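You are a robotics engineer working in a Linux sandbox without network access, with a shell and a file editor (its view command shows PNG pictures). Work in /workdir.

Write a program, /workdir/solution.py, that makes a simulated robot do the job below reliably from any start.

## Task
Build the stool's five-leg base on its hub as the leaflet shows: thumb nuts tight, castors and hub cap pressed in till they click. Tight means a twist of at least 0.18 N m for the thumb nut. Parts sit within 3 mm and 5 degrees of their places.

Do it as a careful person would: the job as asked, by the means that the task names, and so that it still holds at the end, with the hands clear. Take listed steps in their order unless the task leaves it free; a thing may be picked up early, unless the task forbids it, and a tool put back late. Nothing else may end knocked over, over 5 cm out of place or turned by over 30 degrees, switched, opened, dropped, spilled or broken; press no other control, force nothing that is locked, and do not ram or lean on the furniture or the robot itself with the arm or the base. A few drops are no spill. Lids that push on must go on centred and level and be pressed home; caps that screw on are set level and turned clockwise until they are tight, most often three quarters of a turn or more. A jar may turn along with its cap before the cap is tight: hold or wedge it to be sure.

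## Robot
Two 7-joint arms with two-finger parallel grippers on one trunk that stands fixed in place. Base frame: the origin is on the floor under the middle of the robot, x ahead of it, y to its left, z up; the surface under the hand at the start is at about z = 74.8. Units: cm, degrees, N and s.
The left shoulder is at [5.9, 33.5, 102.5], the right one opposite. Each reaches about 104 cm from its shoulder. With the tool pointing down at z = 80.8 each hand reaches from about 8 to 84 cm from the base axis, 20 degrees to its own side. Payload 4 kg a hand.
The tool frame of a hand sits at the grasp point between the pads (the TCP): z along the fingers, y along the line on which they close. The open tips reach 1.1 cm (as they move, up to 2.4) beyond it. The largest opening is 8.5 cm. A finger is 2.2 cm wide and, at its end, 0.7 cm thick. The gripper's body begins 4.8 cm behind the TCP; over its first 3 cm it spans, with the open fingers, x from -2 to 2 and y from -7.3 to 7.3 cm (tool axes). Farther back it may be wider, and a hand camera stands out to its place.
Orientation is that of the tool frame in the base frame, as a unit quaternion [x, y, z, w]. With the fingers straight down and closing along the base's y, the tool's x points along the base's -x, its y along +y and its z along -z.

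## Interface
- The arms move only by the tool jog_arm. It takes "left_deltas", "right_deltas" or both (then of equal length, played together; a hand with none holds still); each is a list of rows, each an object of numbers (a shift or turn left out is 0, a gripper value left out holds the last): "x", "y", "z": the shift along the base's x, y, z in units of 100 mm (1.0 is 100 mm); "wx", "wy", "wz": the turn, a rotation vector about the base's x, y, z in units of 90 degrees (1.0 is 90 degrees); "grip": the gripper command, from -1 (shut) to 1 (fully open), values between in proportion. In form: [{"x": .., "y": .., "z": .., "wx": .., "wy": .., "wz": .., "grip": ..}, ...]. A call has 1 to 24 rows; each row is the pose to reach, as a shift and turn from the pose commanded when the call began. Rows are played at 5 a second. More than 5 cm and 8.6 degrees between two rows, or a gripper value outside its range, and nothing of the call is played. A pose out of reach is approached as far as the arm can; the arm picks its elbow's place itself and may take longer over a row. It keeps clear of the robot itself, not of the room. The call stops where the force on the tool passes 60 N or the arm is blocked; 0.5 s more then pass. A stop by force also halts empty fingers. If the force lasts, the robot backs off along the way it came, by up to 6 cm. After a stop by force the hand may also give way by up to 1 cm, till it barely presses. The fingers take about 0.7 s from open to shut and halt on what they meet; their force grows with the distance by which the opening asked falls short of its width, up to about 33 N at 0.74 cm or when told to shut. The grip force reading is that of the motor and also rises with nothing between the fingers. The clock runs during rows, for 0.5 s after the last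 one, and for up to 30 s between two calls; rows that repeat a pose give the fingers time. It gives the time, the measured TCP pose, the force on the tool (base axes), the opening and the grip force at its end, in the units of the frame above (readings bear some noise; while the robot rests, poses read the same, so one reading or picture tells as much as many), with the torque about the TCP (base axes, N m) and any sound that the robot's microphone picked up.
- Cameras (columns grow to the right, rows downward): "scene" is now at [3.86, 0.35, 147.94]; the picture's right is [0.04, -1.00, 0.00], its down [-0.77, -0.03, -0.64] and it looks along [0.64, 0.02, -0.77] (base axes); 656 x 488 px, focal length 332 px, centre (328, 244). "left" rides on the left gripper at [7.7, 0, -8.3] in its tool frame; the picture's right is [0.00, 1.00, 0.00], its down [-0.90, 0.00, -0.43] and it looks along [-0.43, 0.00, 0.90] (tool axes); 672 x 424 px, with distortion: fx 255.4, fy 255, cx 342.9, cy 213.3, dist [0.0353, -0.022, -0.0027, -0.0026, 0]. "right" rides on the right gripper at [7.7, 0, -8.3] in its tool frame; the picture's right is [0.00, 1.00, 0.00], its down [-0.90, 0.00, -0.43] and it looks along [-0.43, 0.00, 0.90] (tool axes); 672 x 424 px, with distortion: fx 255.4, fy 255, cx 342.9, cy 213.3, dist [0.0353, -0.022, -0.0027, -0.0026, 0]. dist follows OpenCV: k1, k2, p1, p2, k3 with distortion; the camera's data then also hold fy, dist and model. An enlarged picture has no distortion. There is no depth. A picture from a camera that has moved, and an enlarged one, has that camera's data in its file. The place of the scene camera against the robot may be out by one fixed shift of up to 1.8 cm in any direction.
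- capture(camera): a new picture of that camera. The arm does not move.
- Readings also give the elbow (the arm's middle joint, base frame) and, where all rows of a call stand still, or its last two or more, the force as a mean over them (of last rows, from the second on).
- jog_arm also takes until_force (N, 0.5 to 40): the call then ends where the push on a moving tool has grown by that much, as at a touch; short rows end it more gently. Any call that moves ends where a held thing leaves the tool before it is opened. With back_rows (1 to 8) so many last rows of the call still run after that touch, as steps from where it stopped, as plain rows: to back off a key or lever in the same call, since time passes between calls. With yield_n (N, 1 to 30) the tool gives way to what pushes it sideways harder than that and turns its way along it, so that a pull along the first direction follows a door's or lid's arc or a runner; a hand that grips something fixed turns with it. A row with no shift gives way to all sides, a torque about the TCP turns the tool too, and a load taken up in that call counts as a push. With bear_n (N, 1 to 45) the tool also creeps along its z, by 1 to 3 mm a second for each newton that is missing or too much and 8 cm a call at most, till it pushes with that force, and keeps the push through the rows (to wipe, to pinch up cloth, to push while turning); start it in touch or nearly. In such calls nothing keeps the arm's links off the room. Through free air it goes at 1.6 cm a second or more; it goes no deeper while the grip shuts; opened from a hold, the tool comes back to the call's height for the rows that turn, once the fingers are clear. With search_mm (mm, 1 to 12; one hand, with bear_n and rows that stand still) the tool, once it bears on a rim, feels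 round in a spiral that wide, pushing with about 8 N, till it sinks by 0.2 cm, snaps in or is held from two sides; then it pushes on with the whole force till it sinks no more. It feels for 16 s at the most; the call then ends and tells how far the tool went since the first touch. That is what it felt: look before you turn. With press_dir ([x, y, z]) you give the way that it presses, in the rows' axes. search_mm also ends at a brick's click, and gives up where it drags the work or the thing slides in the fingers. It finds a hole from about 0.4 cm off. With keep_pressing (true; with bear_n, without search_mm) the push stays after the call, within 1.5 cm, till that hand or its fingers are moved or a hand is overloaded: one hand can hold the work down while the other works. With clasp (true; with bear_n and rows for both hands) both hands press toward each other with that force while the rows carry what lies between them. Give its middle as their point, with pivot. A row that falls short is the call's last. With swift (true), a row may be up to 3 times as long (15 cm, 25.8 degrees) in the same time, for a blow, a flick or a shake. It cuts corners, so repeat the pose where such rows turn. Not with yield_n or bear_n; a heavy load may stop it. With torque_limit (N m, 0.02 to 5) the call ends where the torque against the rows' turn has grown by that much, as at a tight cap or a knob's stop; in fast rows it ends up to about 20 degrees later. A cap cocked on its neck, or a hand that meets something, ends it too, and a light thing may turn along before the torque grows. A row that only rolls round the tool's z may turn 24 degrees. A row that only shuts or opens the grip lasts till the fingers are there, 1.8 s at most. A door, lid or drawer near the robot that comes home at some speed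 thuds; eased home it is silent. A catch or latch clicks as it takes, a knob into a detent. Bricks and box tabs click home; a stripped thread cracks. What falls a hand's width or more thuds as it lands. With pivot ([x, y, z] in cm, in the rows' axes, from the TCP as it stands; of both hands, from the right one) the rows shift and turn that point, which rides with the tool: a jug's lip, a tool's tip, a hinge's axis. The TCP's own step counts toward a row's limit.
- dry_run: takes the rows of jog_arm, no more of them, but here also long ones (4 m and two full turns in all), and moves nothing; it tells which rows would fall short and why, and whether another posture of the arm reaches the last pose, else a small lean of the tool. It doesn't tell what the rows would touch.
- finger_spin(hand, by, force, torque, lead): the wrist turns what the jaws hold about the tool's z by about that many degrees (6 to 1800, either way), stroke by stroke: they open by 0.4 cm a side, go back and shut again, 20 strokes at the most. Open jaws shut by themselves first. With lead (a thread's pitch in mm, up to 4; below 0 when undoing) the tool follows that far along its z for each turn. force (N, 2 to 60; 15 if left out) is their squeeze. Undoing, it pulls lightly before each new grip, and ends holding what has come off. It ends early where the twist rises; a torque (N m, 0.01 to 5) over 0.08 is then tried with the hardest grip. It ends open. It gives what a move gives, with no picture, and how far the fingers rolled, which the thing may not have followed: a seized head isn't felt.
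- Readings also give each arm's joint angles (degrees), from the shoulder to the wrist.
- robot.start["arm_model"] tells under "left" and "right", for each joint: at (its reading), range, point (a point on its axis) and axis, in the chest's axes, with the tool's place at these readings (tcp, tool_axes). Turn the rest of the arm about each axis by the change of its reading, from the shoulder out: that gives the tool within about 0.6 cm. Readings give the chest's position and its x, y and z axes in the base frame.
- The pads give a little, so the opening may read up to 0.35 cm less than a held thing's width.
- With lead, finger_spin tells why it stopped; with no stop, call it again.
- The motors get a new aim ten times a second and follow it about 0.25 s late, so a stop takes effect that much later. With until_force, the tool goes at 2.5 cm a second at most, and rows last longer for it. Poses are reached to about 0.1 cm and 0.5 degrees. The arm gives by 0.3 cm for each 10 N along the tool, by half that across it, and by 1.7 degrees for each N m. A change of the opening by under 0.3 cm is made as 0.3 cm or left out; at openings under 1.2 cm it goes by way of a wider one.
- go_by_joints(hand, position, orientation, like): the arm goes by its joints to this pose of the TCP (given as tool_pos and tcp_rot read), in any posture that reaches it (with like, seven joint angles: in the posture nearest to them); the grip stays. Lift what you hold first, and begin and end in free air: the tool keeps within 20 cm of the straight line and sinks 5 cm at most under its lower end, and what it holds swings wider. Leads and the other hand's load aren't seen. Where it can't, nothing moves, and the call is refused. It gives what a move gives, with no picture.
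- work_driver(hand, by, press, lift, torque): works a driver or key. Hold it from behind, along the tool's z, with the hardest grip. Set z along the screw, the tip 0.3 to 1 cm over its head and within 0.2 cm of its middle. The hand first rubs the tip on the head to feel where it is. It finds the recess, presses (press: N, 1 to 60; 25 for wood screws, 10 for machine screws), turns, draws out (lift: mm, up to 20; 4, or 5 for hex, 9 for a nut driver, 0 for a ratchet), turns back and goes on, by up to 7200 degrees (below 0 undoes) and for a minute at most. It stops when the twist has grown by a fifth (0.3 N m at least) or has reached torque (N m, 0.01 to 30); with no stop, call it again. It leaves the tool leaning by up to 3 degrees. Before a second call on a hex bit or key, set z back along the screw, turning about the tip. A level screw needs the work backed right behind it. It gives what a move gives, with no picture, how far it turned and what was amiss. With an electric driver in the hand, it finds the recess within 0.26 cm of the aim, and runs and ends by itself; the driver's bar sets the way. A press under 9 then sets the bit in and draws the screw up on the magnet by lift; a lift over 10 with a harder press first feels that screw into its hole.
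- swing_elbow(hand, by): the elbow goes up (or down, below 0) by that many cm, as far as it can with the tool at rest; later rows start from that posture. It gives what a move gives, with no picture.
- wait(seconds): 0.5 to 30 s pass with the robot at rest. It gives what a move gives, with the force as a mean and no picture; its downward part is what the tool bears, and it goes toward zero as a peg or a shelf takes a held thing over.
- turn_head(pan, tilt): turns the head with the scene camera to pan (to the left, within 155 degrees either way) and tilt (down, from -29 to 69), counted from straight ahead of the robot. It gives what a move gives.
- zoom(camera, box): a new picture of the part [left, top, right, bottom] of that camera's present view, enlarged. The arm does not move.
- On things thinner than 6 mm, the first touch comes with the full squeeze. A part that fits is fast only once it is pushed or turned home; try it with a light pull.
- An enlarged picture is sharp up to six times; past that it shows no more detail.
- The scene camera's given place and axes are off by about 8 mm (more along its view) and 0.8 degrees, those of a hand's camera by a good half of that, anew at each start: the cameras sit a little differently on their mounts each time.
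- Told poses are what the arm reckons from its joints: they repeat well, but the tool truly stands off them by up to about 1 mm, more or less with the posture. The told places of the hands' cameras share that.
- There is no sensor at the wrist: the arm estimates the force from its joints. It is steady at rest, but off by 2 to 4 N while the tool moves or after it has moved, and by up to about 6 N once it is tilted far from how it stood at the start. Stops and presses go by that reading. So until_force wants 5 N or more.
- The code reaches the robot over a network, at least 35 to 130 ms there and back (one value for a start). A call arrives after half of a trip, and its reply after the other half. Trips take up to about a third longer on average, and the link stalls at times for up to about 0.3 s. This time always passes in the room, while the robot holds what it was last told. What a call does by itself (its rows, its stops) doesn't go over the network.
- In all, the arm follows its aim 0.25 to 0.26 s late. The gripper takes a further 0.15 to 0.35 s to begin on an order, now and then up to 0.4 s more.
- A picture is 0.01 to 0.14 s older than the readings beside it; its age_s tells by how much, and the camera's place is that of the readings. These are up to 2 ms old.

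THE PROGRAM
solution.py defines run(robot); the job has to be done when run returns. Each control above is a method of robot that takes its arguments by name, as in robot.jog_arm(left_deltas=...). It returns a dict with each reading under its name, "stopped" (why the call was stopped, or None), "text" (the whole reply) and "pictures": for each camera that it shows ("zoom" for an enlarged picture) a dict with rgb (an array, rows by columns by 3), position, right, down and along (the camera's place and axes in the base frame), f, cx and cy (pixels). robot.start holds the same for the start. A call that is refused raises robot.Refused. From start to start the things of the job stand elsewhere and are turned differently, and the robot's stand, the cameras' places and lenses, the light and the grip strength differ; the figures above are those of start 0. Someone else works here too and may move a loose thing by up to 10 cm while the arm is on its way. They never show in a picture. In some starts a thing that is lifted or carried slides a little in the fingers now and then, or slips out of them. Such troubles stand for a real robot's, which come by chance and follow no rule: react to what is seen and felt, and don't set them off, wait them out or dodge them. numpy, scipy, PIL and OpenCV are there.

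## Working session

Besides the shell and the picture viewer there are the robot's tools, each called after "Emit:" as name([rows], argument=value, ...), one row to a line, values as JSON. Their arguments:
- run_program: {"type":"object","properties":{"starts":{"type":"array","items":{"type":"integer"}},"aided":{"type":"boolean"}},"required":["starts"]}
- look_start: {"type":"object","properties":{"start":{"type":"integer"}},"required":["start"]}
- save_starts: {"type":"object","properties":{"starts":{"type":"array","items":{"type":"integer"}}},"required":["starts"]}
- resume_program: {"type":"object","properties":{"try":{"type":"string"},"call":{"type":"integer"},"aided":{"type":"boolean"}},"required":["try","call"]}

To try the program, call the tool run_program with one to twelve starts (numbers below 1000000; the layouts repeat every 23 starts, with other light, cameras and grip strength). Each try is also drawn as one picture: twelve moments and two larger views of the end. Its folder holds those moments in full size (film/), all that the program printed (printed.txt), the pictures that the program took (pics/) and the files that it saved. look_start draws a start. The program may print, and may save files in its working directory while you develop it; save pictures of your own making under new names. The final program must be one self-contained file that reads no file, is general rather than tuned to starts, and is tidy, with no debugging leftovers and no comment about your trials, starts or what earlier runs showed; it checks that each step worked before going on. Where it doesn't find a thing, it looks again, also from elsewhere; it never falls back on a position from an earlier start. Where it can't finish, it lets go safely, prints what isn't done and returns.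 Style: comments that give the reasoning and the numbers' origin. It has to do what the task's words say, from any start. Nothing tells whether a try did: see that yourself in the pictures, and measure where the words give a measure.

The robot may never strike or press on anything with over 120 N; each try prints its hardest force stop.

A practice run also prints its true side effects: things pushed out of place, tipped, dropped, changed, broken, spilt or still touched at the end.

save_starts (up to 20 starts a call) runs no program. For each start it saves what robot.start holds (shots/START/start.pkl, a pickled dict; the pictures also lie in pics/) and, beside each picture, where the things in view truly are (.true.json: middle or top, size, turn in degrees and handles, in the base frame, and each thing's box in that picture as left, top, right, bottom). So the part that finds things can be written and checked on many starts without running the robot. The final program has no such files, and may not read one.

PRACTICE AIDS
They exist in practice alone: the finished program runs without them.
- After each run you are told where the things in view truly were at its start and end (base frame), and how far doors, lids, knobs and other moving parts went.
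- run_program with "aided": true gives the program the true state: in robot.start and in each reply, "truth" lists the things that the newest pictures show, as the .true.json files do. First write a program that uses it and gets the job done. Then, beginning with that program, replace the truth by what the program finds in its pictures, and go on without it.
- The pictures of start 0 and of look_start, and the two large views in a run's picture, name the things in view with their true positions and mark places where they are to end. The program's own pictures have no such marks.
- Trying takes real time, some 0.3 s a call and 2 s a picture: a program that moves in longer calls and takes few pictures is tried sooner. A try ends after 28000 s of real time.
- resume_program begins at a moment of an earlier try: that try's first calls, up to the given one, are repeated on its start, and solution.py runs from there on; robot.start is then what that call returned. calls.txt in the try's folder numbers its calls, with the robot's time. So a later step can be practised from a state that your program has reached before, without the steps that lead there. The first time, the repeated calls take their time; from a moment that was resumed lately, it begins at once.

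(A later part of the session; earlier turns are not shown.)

```bash
cd /workdir; cat dev/p30*.py; sed -n 1,93p dev/p40*.py
```

```text
# ----------------------------------------------------------------------------------------------
# Pictures. They are always read at points in space, so that lenses and zooms don't matter elsewhere.
# ----------------------------------------------------------------------------------------------

# Every picture is scaled so that the table and the wood have these colours.
STANDARD = {TABLE: (94, 114, 100), WOOD: (136, 119, 90)}
# The colours of the paints, measured in pictures scaled that way, as means and spreads of three logarithms:
# brightness, red over green, and blue over green.
# Steel has a second colour for where it mirrors the wall, and black for holes in the wood.
COLOURS = [(BLACK, (3.1, 0, 0), (0.4, 0.1, 0.1)), (BLACK, (3.8, 0.13, -0.27), (0.25, 0.1, 0.15)),
           (DARK, (3.85, -0.01, -0.03), (0.4, 0.07, 0.07)), (GREY, (4.6, -0.01, 0), (0.3, 0.035, 0.05)),
           (STEEL, (4.9, -0.01, -0.01), (0.35, 0.035, 0.05)), (STEEL, (4.8, 0.04, -0.1), (0.25, 0.03, 0.05)),
           (RED, (4.3, 0.85, -0.1), (0.35, 0.22, 0.12)), (BRASS, (4.1, 0.28, -0.7), (0.5, 0.15, 0.27)),
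           (BLUE, (4.4, -0.4, 0.42), (0.35, 0.12, 0.12)), (WOOD, (4.72, 0.115, -0.25), (0.3, 0.035, 0.055)),
           (TABLE, (4.6, -0.165, -0.115), (0.3, 0.04, 0.035)), (PAPER, (5.1, 0.01, -0.03), (0.2, 0.03, 0.04))]
LEVELS = 64  # per channel in the table of colours; their steps grow with the brightness, up to 400


def colour_features(rgb):
    logs = np.log(rgb + 10)  # the 10 keeps the grain of dark places from counting as colour
    return np.stack([logs.mean(-1), logs[..., 0] - logs[..., 1], logs[..., 2] - logs[..., 1]], -1)


@functools.lru_cache(None)
def paint_table():
    """For every colour, the logarithm of how well each paint explains it: 0 at best, and -3 at worst."""
    levels = ((np.arange(LEVELS, dtype=np.float32) + 0.5) / LEVELS) ** 2 * 400
    features = colour_features(np.stack(np.meshgrid(levels, levels, levels, indexing="ij"), -1).reshape(-1, 3))
    density = np.zeros((len(features), ROOM + 1), np.float32)
    for paint, mean, spread in COLOURS:
        # Long tails, since shadows and reflections throw colours far off.
        density[:, paint] += (1 + np.sum(((features - mean) / spread) ** 2, 1) / 6) ** -4.5 / np.prod(spread)
    table = np.log(0.05 + 0.95 * density / density.max(1, keepdims=True))
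    table[:, GRIPPER:] = 0
    return table


def likeness(colours):
    """The rows of the paint table for these colours."""
    level = np.minimum(np.sqrt(colours / 400) * LEVELS, LEVELS - 1).astype(np.int32)
    return paint_table()[level @ np.array([LEVELS ** 2, LEVELS, 1], np.int32)]


class Camera:
    def __init__(self, name):
        self.name = name
        self.mount = np.eye(4)  # where the camera truly is, seen from its told place


class Picture:
    """A whole picture of one camera, with the enlarged parts that were taken from the same place."""

    numbers = itertools.count(1)

    def __init__(self, camera, shot, offset=(0, 0, 0), gripper=None):
        self.number = next(self.numbers)
        axes = Rotation.from_matrix(np.column_stack([shot["right"], shot["down"], shot["along"]])).as_matrix()
        self.camera, self.told, self.gripper = camera, pose(shot["position"] + np.array(offset), axes), gripper
        self.balance = np.ones(3, np.float32)
        self.tiles = [(shot, cv2.GaussianBlur(shot["rgb"].astype(np.float32), (0, 0), 0.7))]

    @property
    def frame(self):
        return self.told @ self.camera.mount

    @property
    def eye(self):
        return self.frame[:3, 3]

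    def add(self, shot):
        """An enlarged part has its own exposure: match it to the whole picture."""
        image = cv2.GaussianBlur(shot["rgb"].astype(np.float32), (0, 0), 0.9)
        v, u = np.mgrid[10:image.shape[0] - 10:8, 10:image.shape[1] - 10:8]
        rays = np.stack([u - shot["cx"], v - shot["cy"], np.full(u.shape, shot["f"])], -1)
        whole = self.read(0, self.slopes(carried(self.frame, rays)).reshape(-1, 2))[0].mean(0)
        self.tiles.append((shot, image * whole / image[v, u].mean((0, 1))))

    def sees_from_above(self, points):
        """Whether the lines of sight fall by 20 degrees or more. Flatter ones show things against the room."""
        return angle_between(self.eye - points, EZ) < 70

    def cropped(self):
        """Only the enlarged parts."""
        part = copy.copy(self)
        part.tiles = self.tiles[1:]
        return part

    def slopes(self, points):
        """The ways to these points, as x and y over z in the camera's frame."""
        frame = self.frame
        local = (points - frame[:3, 3]) @ frame[:3, :3]
        return np.clip(local[..., :2] / np.maximum(local[..., 2:], 1e-3), -3, 3)  # 3 is outside every picture

    def pixels(self, slopes, tile=0):
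        shot = self.tiles[tile][0]
        x, y = slopes[..., 0], slopes[..., 1]
        if shot.get("dist") is not None:
            k1, k2, p1, p2, k3 = shot["dist"]
            r = np.minimum(x * x + y * y, 2.9)  # beyond the picture's corners the formula would fold back
            radial = 1 + r * (k1 + r * (k2 + r * k3))
            x, y = (x * radial + 2 * p1 * x * y + p2 * (r + 2 * x * x),
                    y * radial + 2 * p2 * x * y + p1 * (r + 2 * y * y))
        return np.stack([shot["f"] * x + shot["cx"], shot.get("fy", shot["f"]) * y + shot["cy"]], -1)

    def read(self, tile, slopes):
        """The colours of one tile along these slopes, and which of them lie inside it."""
        image = self.tiles[tile][1]
        uv = self.pixels(slopes, tile) - 0.5
        inside = np.all((uv > 1) & (uv < np.array(image.shape[1::-1]) - 2), 1)
        grid = np.resize(uv.astype(np.float32), (len(uv) // 1000 + 1, 1000, 2))  # remap takes no very long rows
        return cv2.remap(image, grid, None, cv2.INTER_LINEAR).reshape(-1, 3)[:len(uv)], inside

    def colours(self, points):
        """The colours toward points of space, and the focal length that they were seen with (0: not seen)."""
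        slopes = self.slopes(points).reshape(-1, 2)
        colours, focal = np.zeros((len(slopes), 3), np.float32), np.zeros(len(slopes))
        for tile in sorted(range(len(self.tiles)), key=lambda k: -self.tiles[k][0]["f"]):
            unread = np.flatnonzero(focal == 0)
            if len(unread):
                values, inside = self.read(tile, slopes[unread])
                colours[unread[inside]], focal[unread[inside]] = values[inside], self.tiles[tile][0]["f"]
        return (colours * self.balance).reshape(points.shape), focal.reshape(points.shape[:-1])

    def set_balance(self, scene):
        """Takes out exposure and colour cast, by the places that should show the table or the wood."""
        x, y = np.meshgrid(np.linspace(-1.2, 1.2, 60), np.linspace(-0.8, 0.8, 40))
        points = carried(self.frame, np.column_stack([x.ravel(), y.ravel(), np.ones(x.size)]))
        colours, focal = self.colours(points)
        paint = np.where(focal > 0, scene.sight(self, points)[1], ROOM)
        table, wood = colours[paint == TABLE], colours[paint == WOOD]
        if len(table):
            # Unknown things may cover much of the table, but it is the greenest thing of any size.
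            red = colour_features(table)[:, 1]
            table = table[np.abs(red - np.percentile(red, 20)) < 0.06]
        ratios = np.concatenate([STANDARD[TABLE] / (table + 1), STANDARD[WOOD] / (wood + 1)])
        if len(ratios) > 10:
            level = np.exp(np.log(ratios).mean(1, keepdims=True))
            self.balance = (self.balance * np.median(level) * np.median(ratios / level, 0)).astype(np.float32)


# ----------------------------------------------------------------------------------------------
# Fitting a shape's edges to pictures
# ----------------------------------------------------------------------------------------------

Edges = collections.namedtuple("Edges", "points outward length pixel miss fitting")


def match_edges(scene, picture, thing, T, reach, count=300):
    """Looks for the edges of a thing, supposed at T, up to reach cm from where they should show.

    For points on the edges it gives the way outward, the length that they stand for, the size of a
    pixel there, how far outward the picture has the edge, and how well that fits the paints (0 to 1).
    """
    eye = picture.eye
    points, outward, length, inner, outer = thing.kind.shape.outline(carried(inverse(T), eye), count)
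    points, outward = carried(T, points), outward @ T[:3, :3].T
    distance, focal = np.linalg.norm(points - eye, axis=1), picture.colours(points)[1]
    depth, behind = scene.sight(picture, points + 0.12 * outward, thing)
    outer = np.where(outer < 0, behind, outer)
    # Edges are of no use if they are hidden, or lie before the gripper or before their own paint.
    keep = (focal > 0) & (depth > 1 - 0.4 / distance) & (outer != GRIPPER) & ((inner != outer) | (inner == STEEL))
    points, outward, inner, outer = points[keep], outward[keep], inner[keep], outer[keep]
    pixel = distance[keep] / focal[keep]
    # The picture is read along a line across each edge: ten steps each way, and three more for the filters.
    step = np.maximum(reach / 10, 0.8 * pixel)[:, None]
    offsets = np.arange(-13, 14) * step
    line = points[:, None] + offsets[..., None] * outward[:, None]
    aside = (np.cross(unit(points - eye), outward) * step)[:, None]
    colours, focal = picture.colours(np.stack([line - aside, line + aside]))
    colours, rows = colours.mean(0), np.arange(len(points))
    # An edge is a peak of the change of colour; it counts the more, the better the paints on its sides fit.
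    change = np.linalg.norm(colours[:, 4:-2] - colours[:, 2:-4], axis=2) / (colours.mean((1, 2))[:, None] + 25)
    like = likeness(colours)
    side = ndimage.uniform_filter1d(like[rows, :, inner] - like[rows, :, outer], 3, axis=1)
    fitting = np.where((inner == STEEL)[:, None], 0.6, 0.08) + np.clip(side[:, 1:-5] - side[:, 5:-1], 0, 1)
    fitting = np.minimum(fitting, 1) * np.minimum(change / 0.12, 1) * (focal > 0).all((0, 2))[:, None]
    peak = change == ndimage.maximum_filter1d(change, 3, axis=1)
    peak[:, [0, -1]] = False
    near = np.exp(-0.5 * (offsets[:, 3:-3] / np.maximum(0.6 * reach, 2 * pixel)[:, None]) ** 2)
    k = np.argmax(peak * fitting * near * change ** 0.5, 1).clip(1, 19)
    # A parabola through the peak and its neighbours places the edge between the steps.
    a, b, c = change[rows, k - 1], change[rows, k], change[rows, k + 1]
    miss = offsets[rows, k + 3] + step[:, 0] * np.clip(0.5 * (a - c) / np.minimum(a - 2 * b + c, -1e-6), -1, 1)
    return Edges(points, outward, length[keep], pixel, miss, (peak * fitting)[rows, k])


def leeway(shifts, turns, shift_axes=np.eye(4), turn_axes=np.eye(4)):
    """How far a pose may be off, along and about the axes of some frames: one way of being off per column."""
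    return block_diag(shift_axes[:3, :3] * shifts, turn_axes[:3, :3] * turns)


def fit(scene, pictures, thing, T, spread, reaches, mount_spread=leeway(0, 0), count=300):
    """The pose near T at which the thing's edges best lie on those in the pictures.

    The spreads are leeways: of the thing about its middle, and of the mount of the pictures' camera,
    which is corrected along with it. There is one round for each reach: the first is about as wide as
    the pose may be off, and the last ones are narrow, so that nearby edges of other things drop out.
    """
    camera, spread, total = pictures[0].camera, block_diag(spread, mount_spread), np.zeros(12)
    for reach in reaches:
        centre = carried(T, thing.kind.shape.middle)
        matches = [match_edges(scene, picture, thing, T, reach, count) for picture in pictures]
        rows = np.vstack([np.hstack([m.outward, np.radians(np.cross(m.points - centre, m.outward)),
                                     -m.outward @ picture.frame[:3, :3],
                                     np.radians(np.cross(m.outward, m.points - picture.eye) @ picture.frame[:3, :3])])
                          for picture, m in zip(pictures, matches)]) @ spread
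        edges = Edges(*map(np.concatenate, zip(*matches)))
        scale, weight = np.maximum(reach / 4, 0.7 * edges.pixel), edges.fitting * edges.length ** 0.5
        # The errors of neighbouring points are alike, so a picture counts as only 25 of them.
        weight *= 25 * len(pictures) / (weight.sum() + 5) / scale ** 2
        step = np.zeros(12)
        # Least squares, repeated with less and less weight on edges that disagree with the rest.
        for widen in (3, 2, 1, 1):
            trusted = rows.T * weight / (1 + ((edges.miss - rows @ step) / (widen * scale)) ** 2) ** 2
            step = np.linalg.solve(trusted @ rows + np.eye(12), trusted @ edges.miss - total)
        total += step
        T = pose(centre) @ nudge((spread @ step)[:6]) @ pose(-centre) @ T
        camera.mount = camera.mount @ nudge((spread @ step)[6:])
    return T


def edge_evidence(scene, picture, thing, T):
    """The length of the thing's edges that the picture shows where they should be, and of all in view."""
    edges = match_edges(scene, picture, thing, T, 0.15, 400)
    # The meshes are good to about 0.04 cm, and an edge is found to about 0.7 pixels.
    close = np.exp(-0.5 * (edges.miss / (0.04 + 0.7 * edges.pixel)) ** 2)
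    return np.sum(edges.length * edges.fitting * close), edges.length.sum() + 0.5


def edge_share(scene, picture, thing, T):
    return np.divide(*edge_evidence(scene, picture, thing, T))


# ----------------------------------------------------------------------------------------------
# The scene: what is known to be on the table, and finding what isn't yet
# ----------------------------------------------------------------------------------------------

SIDE = 29  # a template is this many cells wide
ROLLS = np.arange(0.0, 360, 10)  # templates are tried at these turns about the line of sight
SURE = 0.55  # a share of a thing's edges; a wrong pose can find up to about half of them in a picture
SHOWN = 0.35  # less will do to confirm a pose that is expected, since a quarter of any edges are found by chance
DOUBTFUL = 0.3  # hardly more than that quarter


def frame_along(way):
    """A pose whose z points this way."""
    return swing(EZ, way)


def square(cells, size):
    """A square grid of points in the plane z = 0, with x growing along each row."""
    steps = (np.arange(cells) - (cells - 1) / 2) * size
    x, y = np.meshgrid(steps, steps)
    return np.stack([x, y, 0 * x], -1)


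class Kind:
    """A sort of thing: its shape, how many there are, and which of its axes is up when it lies flat."""

    def __init__(self, name, pieces, count, rests, round_=False, spacing=0.3):
        self.name, self.shape, self.count, self.round = name, Shape(pieces, spacing), count, round_
        self.rests = np.array(rests, float)
        self.paints = np.unique(self.shape.paints)
        self.cell = 2 * self.shape.radius / (SIDE - 1)

    def templates(self):
        """Frames that look at the shape from all round, and where each of them sees each paint."""
        if self.round:
            frames = turn(EY, np.arange(0.0, 181, 10))
        else:
            # A spiral spreads 160 ways evenly, about 16 degrees apart.
            k = np.arange(160) + 0.5
            frames = turn(EZ, 137.508 * k) @ turn(EY, np.degrees(np.arccos(1 - k / 80)))
        grid, far, seen = square(SIDE, self.cell).reshape(-1, 3), 40 * self.shape.radius, []
        for frame in frames[:, :3, :3]:
            face = self.shape.cast(self.shape.middle - far * frame[:, 2], (grid + far * EZ) @ frame.T)[1]
            seen.append((face >= 0) & (self.shape.paints[face] == self.paints[:, None]))
        return frames, np.array(seen, np.float32).reshape(len(frames), -1)

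    def tilt(self, T):
        """How far a pose is from lying flat."""
        return np.min([angle_between(T[..., 2, :3], rest) for rest in self.rests], 0)

    def levelled(self, T):
        """The nearest pose that lies flat."""
        rest = self.rests[np.argmax(self.rests @ T[2, :3])]
        centre = pose(carried(T, self.shape.middle))
        return centre @ swing(T[:3, :3] @ rest, EZ) @ inverse(centre) @ T


STAND = Kind("hub", stand_pieces(), 1, [EZ], spacing=0.5)
KIT = Kind("kit", kit_pieces(), 1, [EZ], spacing=0.7)
LEAFLET = Kind("leaflet", leaflet_pieces(), 1, [EZ], spacing=1)
LEG = Kind("leg", leg_pieces(), 5, [EZ, -EZ, EY, -EY])
RING = Kind("clamp ring", ring_pieces(), 1, [EZ, -EZ], round_=True)
NUT = Kind("thumb nut", nut_pieces(), 5, [EZ, -EZ], round_=True)
# A castor lies on a wheel's face, leans by its weight in a hole (2.5 degrees), or rests on its hood and its stem.
ON_ITS_HOOD = np.array([-0.735, 0, 0.678])
CASTOR = Kind("castor", castor_pieces(), 5, [EY, -EY, (-0.044, 0, 0.999), ON_ITS_HOOD])
CAP = Kind("hub cap", cap_pieces(), 1, [EZ, -EZ], round_=True)
FIXTURES = STAND, KIT, LEAFLET
PARTS = LEG, RING, NUT, CASTOR, CAP  # in the leaflet's order


class Thing:
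    def __init__(self, kind, T):
        self.kind, self.pose = kind, T
        self.fixed = kind in FIXTURES  # also true of a part once it is in its seat
        self.score = self.colour = self.edges = 0.0  # how well it explains the picture that it was found in
        self.trust = 0.0  # in its pose: the share of its edges that a hand's camera found, or half that of the head's
        self.seen_in = 0  # the number of the last picture that showed it there
        self.known = False  # whether its pose was found from several sides

    @property
    def likely(self):
        """Whether it explains the picture at all. Its colour counts up to 3, and its edges up to 1."""
        return self.score > 0 and self.colour > 0.2 and self.colour / 3 + self.edges > 0.6

    @property
    def centre(self):
        return carried(self.pose, self.kind.shape.middle)
```

```bash
cd /workdir; sed -n 169,480p dev/p40*.py; sed -n 252,272p dev/p60*.py
```

```text
    def within_table(self, points):
        """How far points lie inside the table's edge."""
        along = unit(np.roll(self.table, -1, 0) - self.table)
        inward = np.column_stack([-along[:, 1], along[:, 0]])
        return np.min(points[..., :2] @ inward.T - np.sum(self.table * inward, 1), -1)

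    def sight(self, picture, points, without=None):
        """What should show toward these points: its distance, as a share of theirs, and its paint."""
        eye = picture.eye
        rays = points - eye
        depth = (self.table_height - eye[2]) / np.minimum(rays[:, 2], -1e-6)
        paint = np.where(self.within_table(eye + depth[:, None] * rays) > 0.3, TABLE, ROOM)
        ways = unit(rays)
        bodies = [(thing.kind.shape, thing.pose) for thing in self.things if thing is not without]
        for shape, T in bodies + ([picture.gripper] if picture.gripper else []):
            to_middle = carried(T, shape.middle) - eye
            tangent = to_middle @ to_middle - shape.radius ** 2
            near = np.flatnonzero(ways @ to_middle > (np.sqrt(tangent) if tangent > 0 else -np.inf))
            if len(near):
                far, face = shape.cast(carried(inverse(T), eye), rays[near] @ T[:3, :3])
                first = far < depth[near]
                depth[near[first]], paint[near[first]] = far[first], shape.paints[face[first]]
        return depth, paint

    def gains(self, picture, grid):
        """Toward a grid of points: how much better each paint explains the colour than the known things do."""
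        colours, focal = picture.colours(grid)
        depth, paint = (a.reshape(focal.shape) for a in self.sight(picture, grid.reshape(-1, 3)))
        like = likeness(colours)
        # A paint that should show in the next cell will do too, as nothing is known quite exactly.
        expected = ndimage.maximum_filter(paint[..., None] == np.arange(ROOM + 1), (3, 3, 1))
        gain = like - np.where(expected, like, -9).max(-1, keepdims=True)
        gain[(focal == 0) | expected[..., PAPER:].any(-1)] = 0
        return gain, depth

    def find_table(self, picture):
        """The table's edge is the smallest rectangle round the largest patch of its colour."""
        grid = carried(turn(EZ, self.bearing), square(400, 0.5) + (60, 0, self.table_height))
        colours, focal = picture.colours(grid)
        green = ndimage.binary_opening((likeness(colours)[..., TABLE] > -0.3) & (focal > 0), iterations=2)
        patches, count = ndimage.label(green)
        sizes = np.bincount(patches.ravel(), minlength=count + 2)[1:]
        large = np.isin(patches, 1 + np.flatnonzero(sizes > 0.1 * sizes.max()))
        if large.any():
            self.table = cv2.boxPoints(cv2.minAreaRect(grid[large][:, :2].astype(np.float32))).astype(float)

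    def guesses(self, picture, kind, seed):
        """Poses near the seed that this kind's templates suggest, the best first, and their gains."""
        frames, templates = kind.templates
        # First the templates are shifted widely by every other cell, and then cell by cell round the best place.
        for stride, span in ((2, 6), (1, 2)):
            # The grid is square to the line of sight, but laid level, which takes the perspective out of flat things.
            view = pose(seed) @ frame_along(unit(seed - picture.eye))
            size = 2 * int(0.71 * SIDE + 1.42 * stride * span) + 1  # wide enough to be turned by 45 degrees
            grid = carried(view, square(size, kind.cell))
            grid -= (grid[..., 2:] - seed[2]) * view[:3, 2] / view[2, 2]
            gain = np.ascontiguousarray(self.gains(picture, grid)[0][..., kind.paints])
            side, scores = SIDE + 2 * stride * span, []
            for roll in turn(EZ, ROLLS)[:, :2, :2]:
                warp = np.column_stack([roll, (size - 1) / 2 - roll.sum(1) * (side - 1) / 2])
                rolled = cv2.warpAffine(gain, warp, (side, side), flags=cv2.INTER_LINEAR | cv2.WARP_INVERSE_MAP)
                windows = np.lib.stride_tricks.sliding_window_view(np.atleast_3d(rolled), (SIDE, SIDE), (0, 1))
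                scores.append(windows[::stride, ::stride].reshape(-1, templates.shape[1]) @ templates.T)
            scores = np.array(scores) * kind.cell ** 2
            scores, place = scores.max(1), scores.argmax(1)
            rolls, shifts = (view @ turn(EZ, ROLLS))[:, None], square(2 * span + 1, stride * kind.cell)
            middles = (rolls[..., :3, :3] @ shifts.reshape(-1, 3, 1)[place])[..., 0]
            middles += seed - middles[..., 2:] * view[:3, 2] / view[2, 2]
            poses = rolls @ inverse(frames)
            poses[..., :3, 3] = middles - poses[..., :3, :3] @ kind.shape.middle
            if kind in FIXTURES:
                # Fixtures stand upright and face the worker's side of the table.
                askew = np.abs(wrapped(heading(poses[..., :3, 0]) - self.facing))
                scores[(kind.tilt(poses) > 13) | (askew > 40)] = -np.inf
            order = np.argsort(-scores, None)
            seed = middles.reshape(-1, 3)[order[0]]
        return poses.reshape(-1, 4, 4)[order], scores.ravel()[order]

    def rested(self, picture, kind, T, shrink=0.6):
        """The pose moved along the line of sight till its lowest points rest on the table or on something fixed."""
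        way = carried(T, kind.shape.middle) - picture.eye
        points = carried(T, kind.shape.edge_points)
        points = points[points[:, 2] < points[:, 2].min() + 0.3]
        moves = (self.table_height - points[:, 2].min() + np.arange(0, 10, 0.05))[:, None] * way / way[2]
        if kind in FIXTURES:
            return pose(moves[0]) @ T
        # The map is shrunk, so that a thing that lies against a side isn't lifted onto it; but the ring's
        # bars on the kit are only 1 cm wide, and mustn't vanish.
        shrink = min(shrink, 0.2) if kind is RING else shrink
        clear = self.ground.rise(points[::2] + moves[:, None], -shrink).max(1) < 0.03
        return pose(moves[np.argmax(clear)]) @ T

    def appraise(self, picture, kind, T):
        """A thing at this pose, with a score for how well it explains the picture."""
        thing, eye = Thing(kind, T), picture.eye
        thing.seen_in = picture.number
        grid = carried(pose(thing.centre) @ frame_along(unit(thing.centre - eye)), square(43, kind.cell / 1.4))
        gain, known = self.gains(picture, grid)
        depth, face = kind.shape.cast(carried(inverse(T), eye), (grid.reshape(-1, 3) - eye) @ T[:3, :3])
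        gain = gain.reshape(len(face), -1)[np.arange(len(face)), kind.shape.paints[face]]
        gain = gain[depth < known.ravel() + 1 / np.linalg.norm(thing.centre - eye)]
        shown, length = edge_evidence(self, picture, thing, T)
        thing.colour, thing.edges = gain.sum() / max(1, np.sum(face >= 0)), shown / length
        thing.trust = thing.edges if picture.gripper else thing.edges / 2
        # Sizes count as at the table's distance, or else a pose would gain just by being farther away.
        scale = (eye[2] - self.table_height) / (eye[2] - thing.centre[2])
        # A quarter of any edges meet some edge of the picture by chance.
        thing.score = gain.sum() * (scale * kind.cell / 1.4) ** 2 + 2 * scale * (shown - 0.25 * length)
        return thing

    def settle(self, picture, kind, T, flat):
        """The thing that comes of fitting a pose to the picture, lying flat or any way up."""
        wide = max(0.45, 2.2 * kind.cell)  # a template's guess is good to about two of its cells
        thing = Thing(kind, T)
        view, turns = frame_along(unit(thing.centre - picture.eye)), (0, 0, 10) if flat else 12
        spread = leeway((wide, wide, 0), turns) if kind in FIXTURES else leeway((wide, wide, 0.7), turns, view)
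        T = fit(self, [picture], thing, T, spread, (wide, wide, 0.7 * wide, 0.45 * wide), count=200)
        if kind is RING:
            T = T @ turn(EZ, ring_turn(picture, T))
        T = fit(self, [picture], thing, T, spread, (0.3 * wide, 0.2, 0.12), count=250)
        # One picture tells the distance only by the size; the surface under the thing tells it better.
        options = [self.rested(picture, kind, T, shrink) for shrink in (0.6, 0)]
        on_surface = min(options, key=lambda option: abs(option[2, 3] - T[2, 3]))
        supported = abs(on_surface[2, 3] - T[2, 3]) < 0.02 * np.linalg.norm(thing.centre - picture.eye)
        thing = self.appraise(picture, kind, on_surface if supported else T)
        # Most things lie flat on something fixed, so any other pose has to be clearly better.
        thing.score *= (1 if flat else 0.93) * (1 if supported else 0.93)
        if kind is CASTOR and self.would_topple(thing.pose):
            thing.score, thing.edges, thing.trust = 0.6 * np.array([thing.score, thing.edges, thing.trust])
        return thing

    def would_topple(self, T):
        """A castor hardly stands unless its stem is in a hole. From above it looks the same when turned right round."""
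        holes = [hole for kit in self.all(KIT) for hole in kit.pose @ RAIL_HOLES]
        holes += [leg.pose @ shift(LEG_LENGTH) for leg in self.all(LEG)]
        stem = carried(T, STEM_MIDDLE)
        return angle_between(T[:3, 2], EZ) < 40 and all(np.linalg.norm(stem[:2] - hole[:2, 3]) > 1 for hole in holes)

    def best_match(self, picture, seed, kinds, aloft=False):
        """The thing of one of these kinds that best explains what shows at the seed, or None.

        It is taken to rest on what lies along the line of sight or, if aloft, to be about as high as the seed.
        """
        guesses = {kind: self.guesses(picture, kind, seed) for kind in kinds}
        top = max(scores[0] for _, scores in guesses.values())
        best = None
        for flat, (kind, (poses, scores)) in itertools.product((True, False), guesses.items()):
            if not flat and (kind in FIXTURES or (best and best.edges > 0.75)):
                continue
            # The few best guesses that differ clearly are fitted. A leg has the most ways of lying flat.
            left = poses[(scores > max((0.5 if flat else 0.75) * top, 1)) & (kind.tilt(poses) < (16 if flat else 180))]
            for _ in range(6 if kind is LEG and flat else 4):
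                if len(left):
                    guess = kind.levelled(left[0]) if flat else left[0]
                    guess = guess if aloft else self.rested(picture, kind, guess)
                    best = best_of([best, self.settle(picture, kind, guess, flat)])
                    left = left[turned_apart(kind, left, left[0]) > (12 if kind in FIXTURES else 30)]
        return best

    def identify(self, picture, seed, kinds):
        """The best match at the seed, or None if that is a mere patch of a part's colour without its edges."""
        def at_height(point, height):
            return point + (picture.eye - point) * (height - point[2]) / (picture.eye - point)[2]

        thing = self.best_match(picture, seed, kinds)
        if thing and thing.fixed:
            # The templates tell a fixture's turn only roughly, and its fit may have stuck at the wrong edges.
            turned = thing.pose @ turn(EZ, [-24.0, -12, 12, 24])
            return best_of([thing] + [self.settle(picture, thing.kind, T, True) for T in turned])
        if thing and thing.edges < 0.4:
            # The seed may have been on the part's rim: try again from its middle.
            thing = best_of([thing, self.best_match(picture, at_height(thing.centre, seed[2]), [thing.kind])])
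        # A part that was dropped may hang on the rail or the base, with its middle up to 10 cm over the table.
        for height in self.table_height + np.array([5.5, 9]):
            higher = at_height(seed, height)
            if kinds[0] in PARTS and not (thing and thing.edges > SURE) and self.ground.rise(higher, 3) > -4.5:
                thing = best_of([thing, self.best_match(picture, higher, kinds, aloft=True)])
        return thing if thing and thing.edges > 0.1 else None

    def search(self, picture, kinds, centre, radius):
        """Adds the things of these kinds that show within the radius and that aren't known yet."""
        size, widest = (0.4, 4) if kinds is PARTS else (1.0, 20)
        grid = square(2 * int(radius / size), size) + (*centre[:2], self.table_height + 2)
        untried = (self.within_table(grid) > -3) & picture.sees_from_above(grid)
        gain, misses = None, 0
        while misses < 10 and self.missing(kinds):
            missing = self.missing(kinds)
            if gain is None:
                gain = self.gains(picture, grid)[0].clip(0)
            # The seed is the strongest patch, of about a thing's size, of a paint that nothing known explains.
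            blurs = [min(kind.shape.radius, widest) / 4 / size for kind in missing]
            strength = [ndimage.gaussian_filter(gain[..., k.paints].max(-1), blur) for k, blur in zip(missing, blurs)]
            strongest = np.max(strength, 0) * untried
            at = np.unravel_index(np.argmax(strongest), untried.shape)
            if strongest[at] < 0.9:
                return
            untried &= np.linalg.norm(grid - grid[at], axis=-1) >= 4 * size
            fitting = [kind for kind, patches in zip(missing, strength) if patches[at] > 0.5 * strongest[at]]
            thing = self.identify(picture, grid[at], fitting)
            if thing:
                self.things.append(thing)
                gain = None
            else:
                misses += 1

    def in_view(self, picture, thing):
        """The share of a thing that the picture would show."""
        points = carried(thing.pose, thing.kind.shape.corners)
        return np.mean((picture.colours(points)[1] > 0) & (self.sight(picture, points, thing)[0] > 0.97))

    def fit_to_all(self, pictures, kind, T, reaches):
        """The thing that comes of fitting a pose to several pictures together."""
        thing = Thing(kind, fit(self, pictures, Thing(kind, T), T, leeway(1, 15), reaches, count=200))
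        each = [self.appraise(picture, kind, thing.pose) for picture in pictures]
        thing.score, thing.trust = np.mean([(one.score, one.trust) for one in each], 0)
        return thing

    def cross_check(self, pictures, thing):
        """Gives a loose thing the pose that best explains pictures from several sides."""
        def best_fit(poses, reaches):
            return max((self.fit_to_all(pictures, thing.kind, T, reaches) for T in poses), key=lambda one: one.score)

        self.things.remove(thing)
        readings = [thing] + [self.identify(picture, thing.centre, [thing.kind]) for picture in pictures]
        best = best_fit([one.pose for one in readings if one], (1.5, 1, 0.6, 0.3, 0.15))
        if thing.kind is CASTOR:
            # Its wheels look the same however it is turned about its axle, so every such turn is tried.
            turns = turn(EZ, [[0.0], [180]]) @ turn(EY, np.arange(0.0, 360, 30))
            best = best_fit(best.pose @ turns.reshape(-1, 4, 4), (1, 0.6, 0.3, 0.15))
        best = best_fit([best.pose], (0.3, 0.2, 0.12))
        best.known = best.trust > 0.4
        self.things.append(best)

    def still_there(self, picture, thing):
        """Whether the picture agrees with a pose that is well known. A hand's camera may correct it a little."""
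        T = fit(self, [picture], thing, thing.pose, leeway(0.15, 0.5), (0.5, 0.3, 0.15))
        agrees = edge_share(self, picture, thing, T) > 0.4
        if agrees and picture.gripper:
            thing.pose = T
        return agrees

    def reconsider(self, picture, thing):
        """Fits a loose thing anew, or forgets it if the picture shows that it isn't there."""
        def away(other):
            return np.linalg.norm(other.centre - thing.centre)

        thing.known = thing.known and self.still_there(picture, thing)
        if thing.known:
            return
        self.things.remove(thing)
        kind = thing.kind
        fits = [self.settle(picture, kind, kind.levelled(thing.pose), True)] if kind.tilt(thing.pose) < 8 else []
        if not fits or fits[0].edges < 0.8:
            fits.append(self.settle(picture, kind, thing.pose, False))
        # Against the room, or against things of its own colour, only the edges can tell that it is still there.
        enough = 0.5 if thing.trust >= SURE else 0.65
        same = best_of(fits) or next((other for other in fits if other.edges > enough), None)
        agrees = same and away(same) < 0.8 and turned_apart(kind, same.pose, thing.pose) < 12
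        # Some sides of a part tell little about its pose, and such a view doesn't overrule a better one at once.
        if agrees and thing.trust >= SURE:
            same.score *= 1.3
        best = same if same and same.edges > 0.7 else best_of([same, self.identify(picture, thing.centre, [kind])])
        against_room = np.mean(self.sight(picture, carried(thing.pose, kind.shape.corners))[1] >= PAPER) > 0.4
        vacant = self.appraise(picture, kind, thing.pose).colour < 0.8 and not (against_room and thing.trust > DOUBTFUL)
        if best and (best.trust >= min(SURE, thing.trust) or (vacant and away(best) > 2.5)):
            thing = best
        elif agrees:
            thing.seen_in = picture.number
        elif best or not vacant:
            thing.trust *= 0.7
        else:
            return
        self.things.append(thing)

    def refresh(self, picture, centre, radius):
        """Brings what is known of the loose things within the radius up to date."""
        self.ground = Heights(self, [thing for thing in self.things if thing.fixed])
        for thing in sorted(self.loose(), key=lambda thing: np.linalg.norm(thing.centre - picture.eye)):
            near = np.linalg.norm((thing.centre - centre)[:2]) < radius
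            if near and picture.sees_from_above(thing.centre) and self.in_view(picture, thing) > 0.55:
                self.reconsider(picture, thing)
        # The task says that somebody may move a thing by up to 10 cm.
        self.search(picture, PARTS, centre, radius + 10)

    def missing(self, kinds):
        """Those of the kinds of which fewer are known than the leaflet lists."""
        return [kind for kind in kinds if len(self.all(kind)) < kind.count]


def best_of(things):
    return max((thing for thing in things if thing and thing.likely), key=lambda thing: thing.score, default=None)


def turned_apart(kind, poses, T):
    """By how many degrees poses of a kind differ from T in a way that matters."""
    if kind.round:
        return angle_between(poses[..., :3, 2], T[:3, 2])
    return np.linalg.norm(step_of(inverse(T) @ poses)[..., 3:], axis=-1)


def ring_turn(picture, T):
    """By how much the ring has to be turned for its holes to lie where the plate shows five spots."""
    radii = np.array([(STUD_CIRCLE + step, 0, RING_PLATE) for step in (-0.7, 0, 0.7)])
    colours, focal = picture.colours(carried(T @ turn(EZ, np.arange(360.0)), radii))
    spots = np.min([np.abs(colours[:, 1] - colours[:, k]).sum(1) for k in (0, 2)], 0) * (focal > 0).all(1)
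    return np.argmax(ndimage.uniform_filter1d(np.sqrt(spots).reshape(5, 72).sum(0), 7, mode="wrap"))
        return chosen

    def lying(self, kind, ups, places, lift=0):
        """Spots for a part to lie at these places, turned any way, with one of these directions in it pointing up."""
        spots = []
        for attitude in (swing(up, EZ) for up in ups):
            middle, low = carried(attitude, kind.shape.middle), carried(attitude, kind.shape.corners)[:, 2].min()
            base = turn(EZ, np.arange(0.0, 360, 30)) @ shift(-middle[0], -middle[1], lift - low) @ attitude
            spots += [Spot(T, None) for place in places for T in pose(place) @ base]
        return spots

    def effort(self, arm, T, room=1.0):
        """The cost of working at tool poses T, with the hand also backing off along its fingers, and rising."""
        cost = np.where(lean_of(T) < STEEPEST, (lean_of(T) / 40) ** 2, np.inf)
        for poses, weight in ((T, 1.0), (T @ shift(z=-HOVER * room), 0.3), (shift(z=6 * room) @ T, 0.3)):
            possible = np.isfinite(cost)
            cost[possible] += weight * arm.strain(poses[possible])
        # What has failed once is tried again only for want of better, and not after the third time.
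        failures = sum(are_near(T, failed, 3, 20) for owner, failed in self.shunned if owner is arm)
        return cost + np.where(failures < 3, 4 * failures, np.inf)
```

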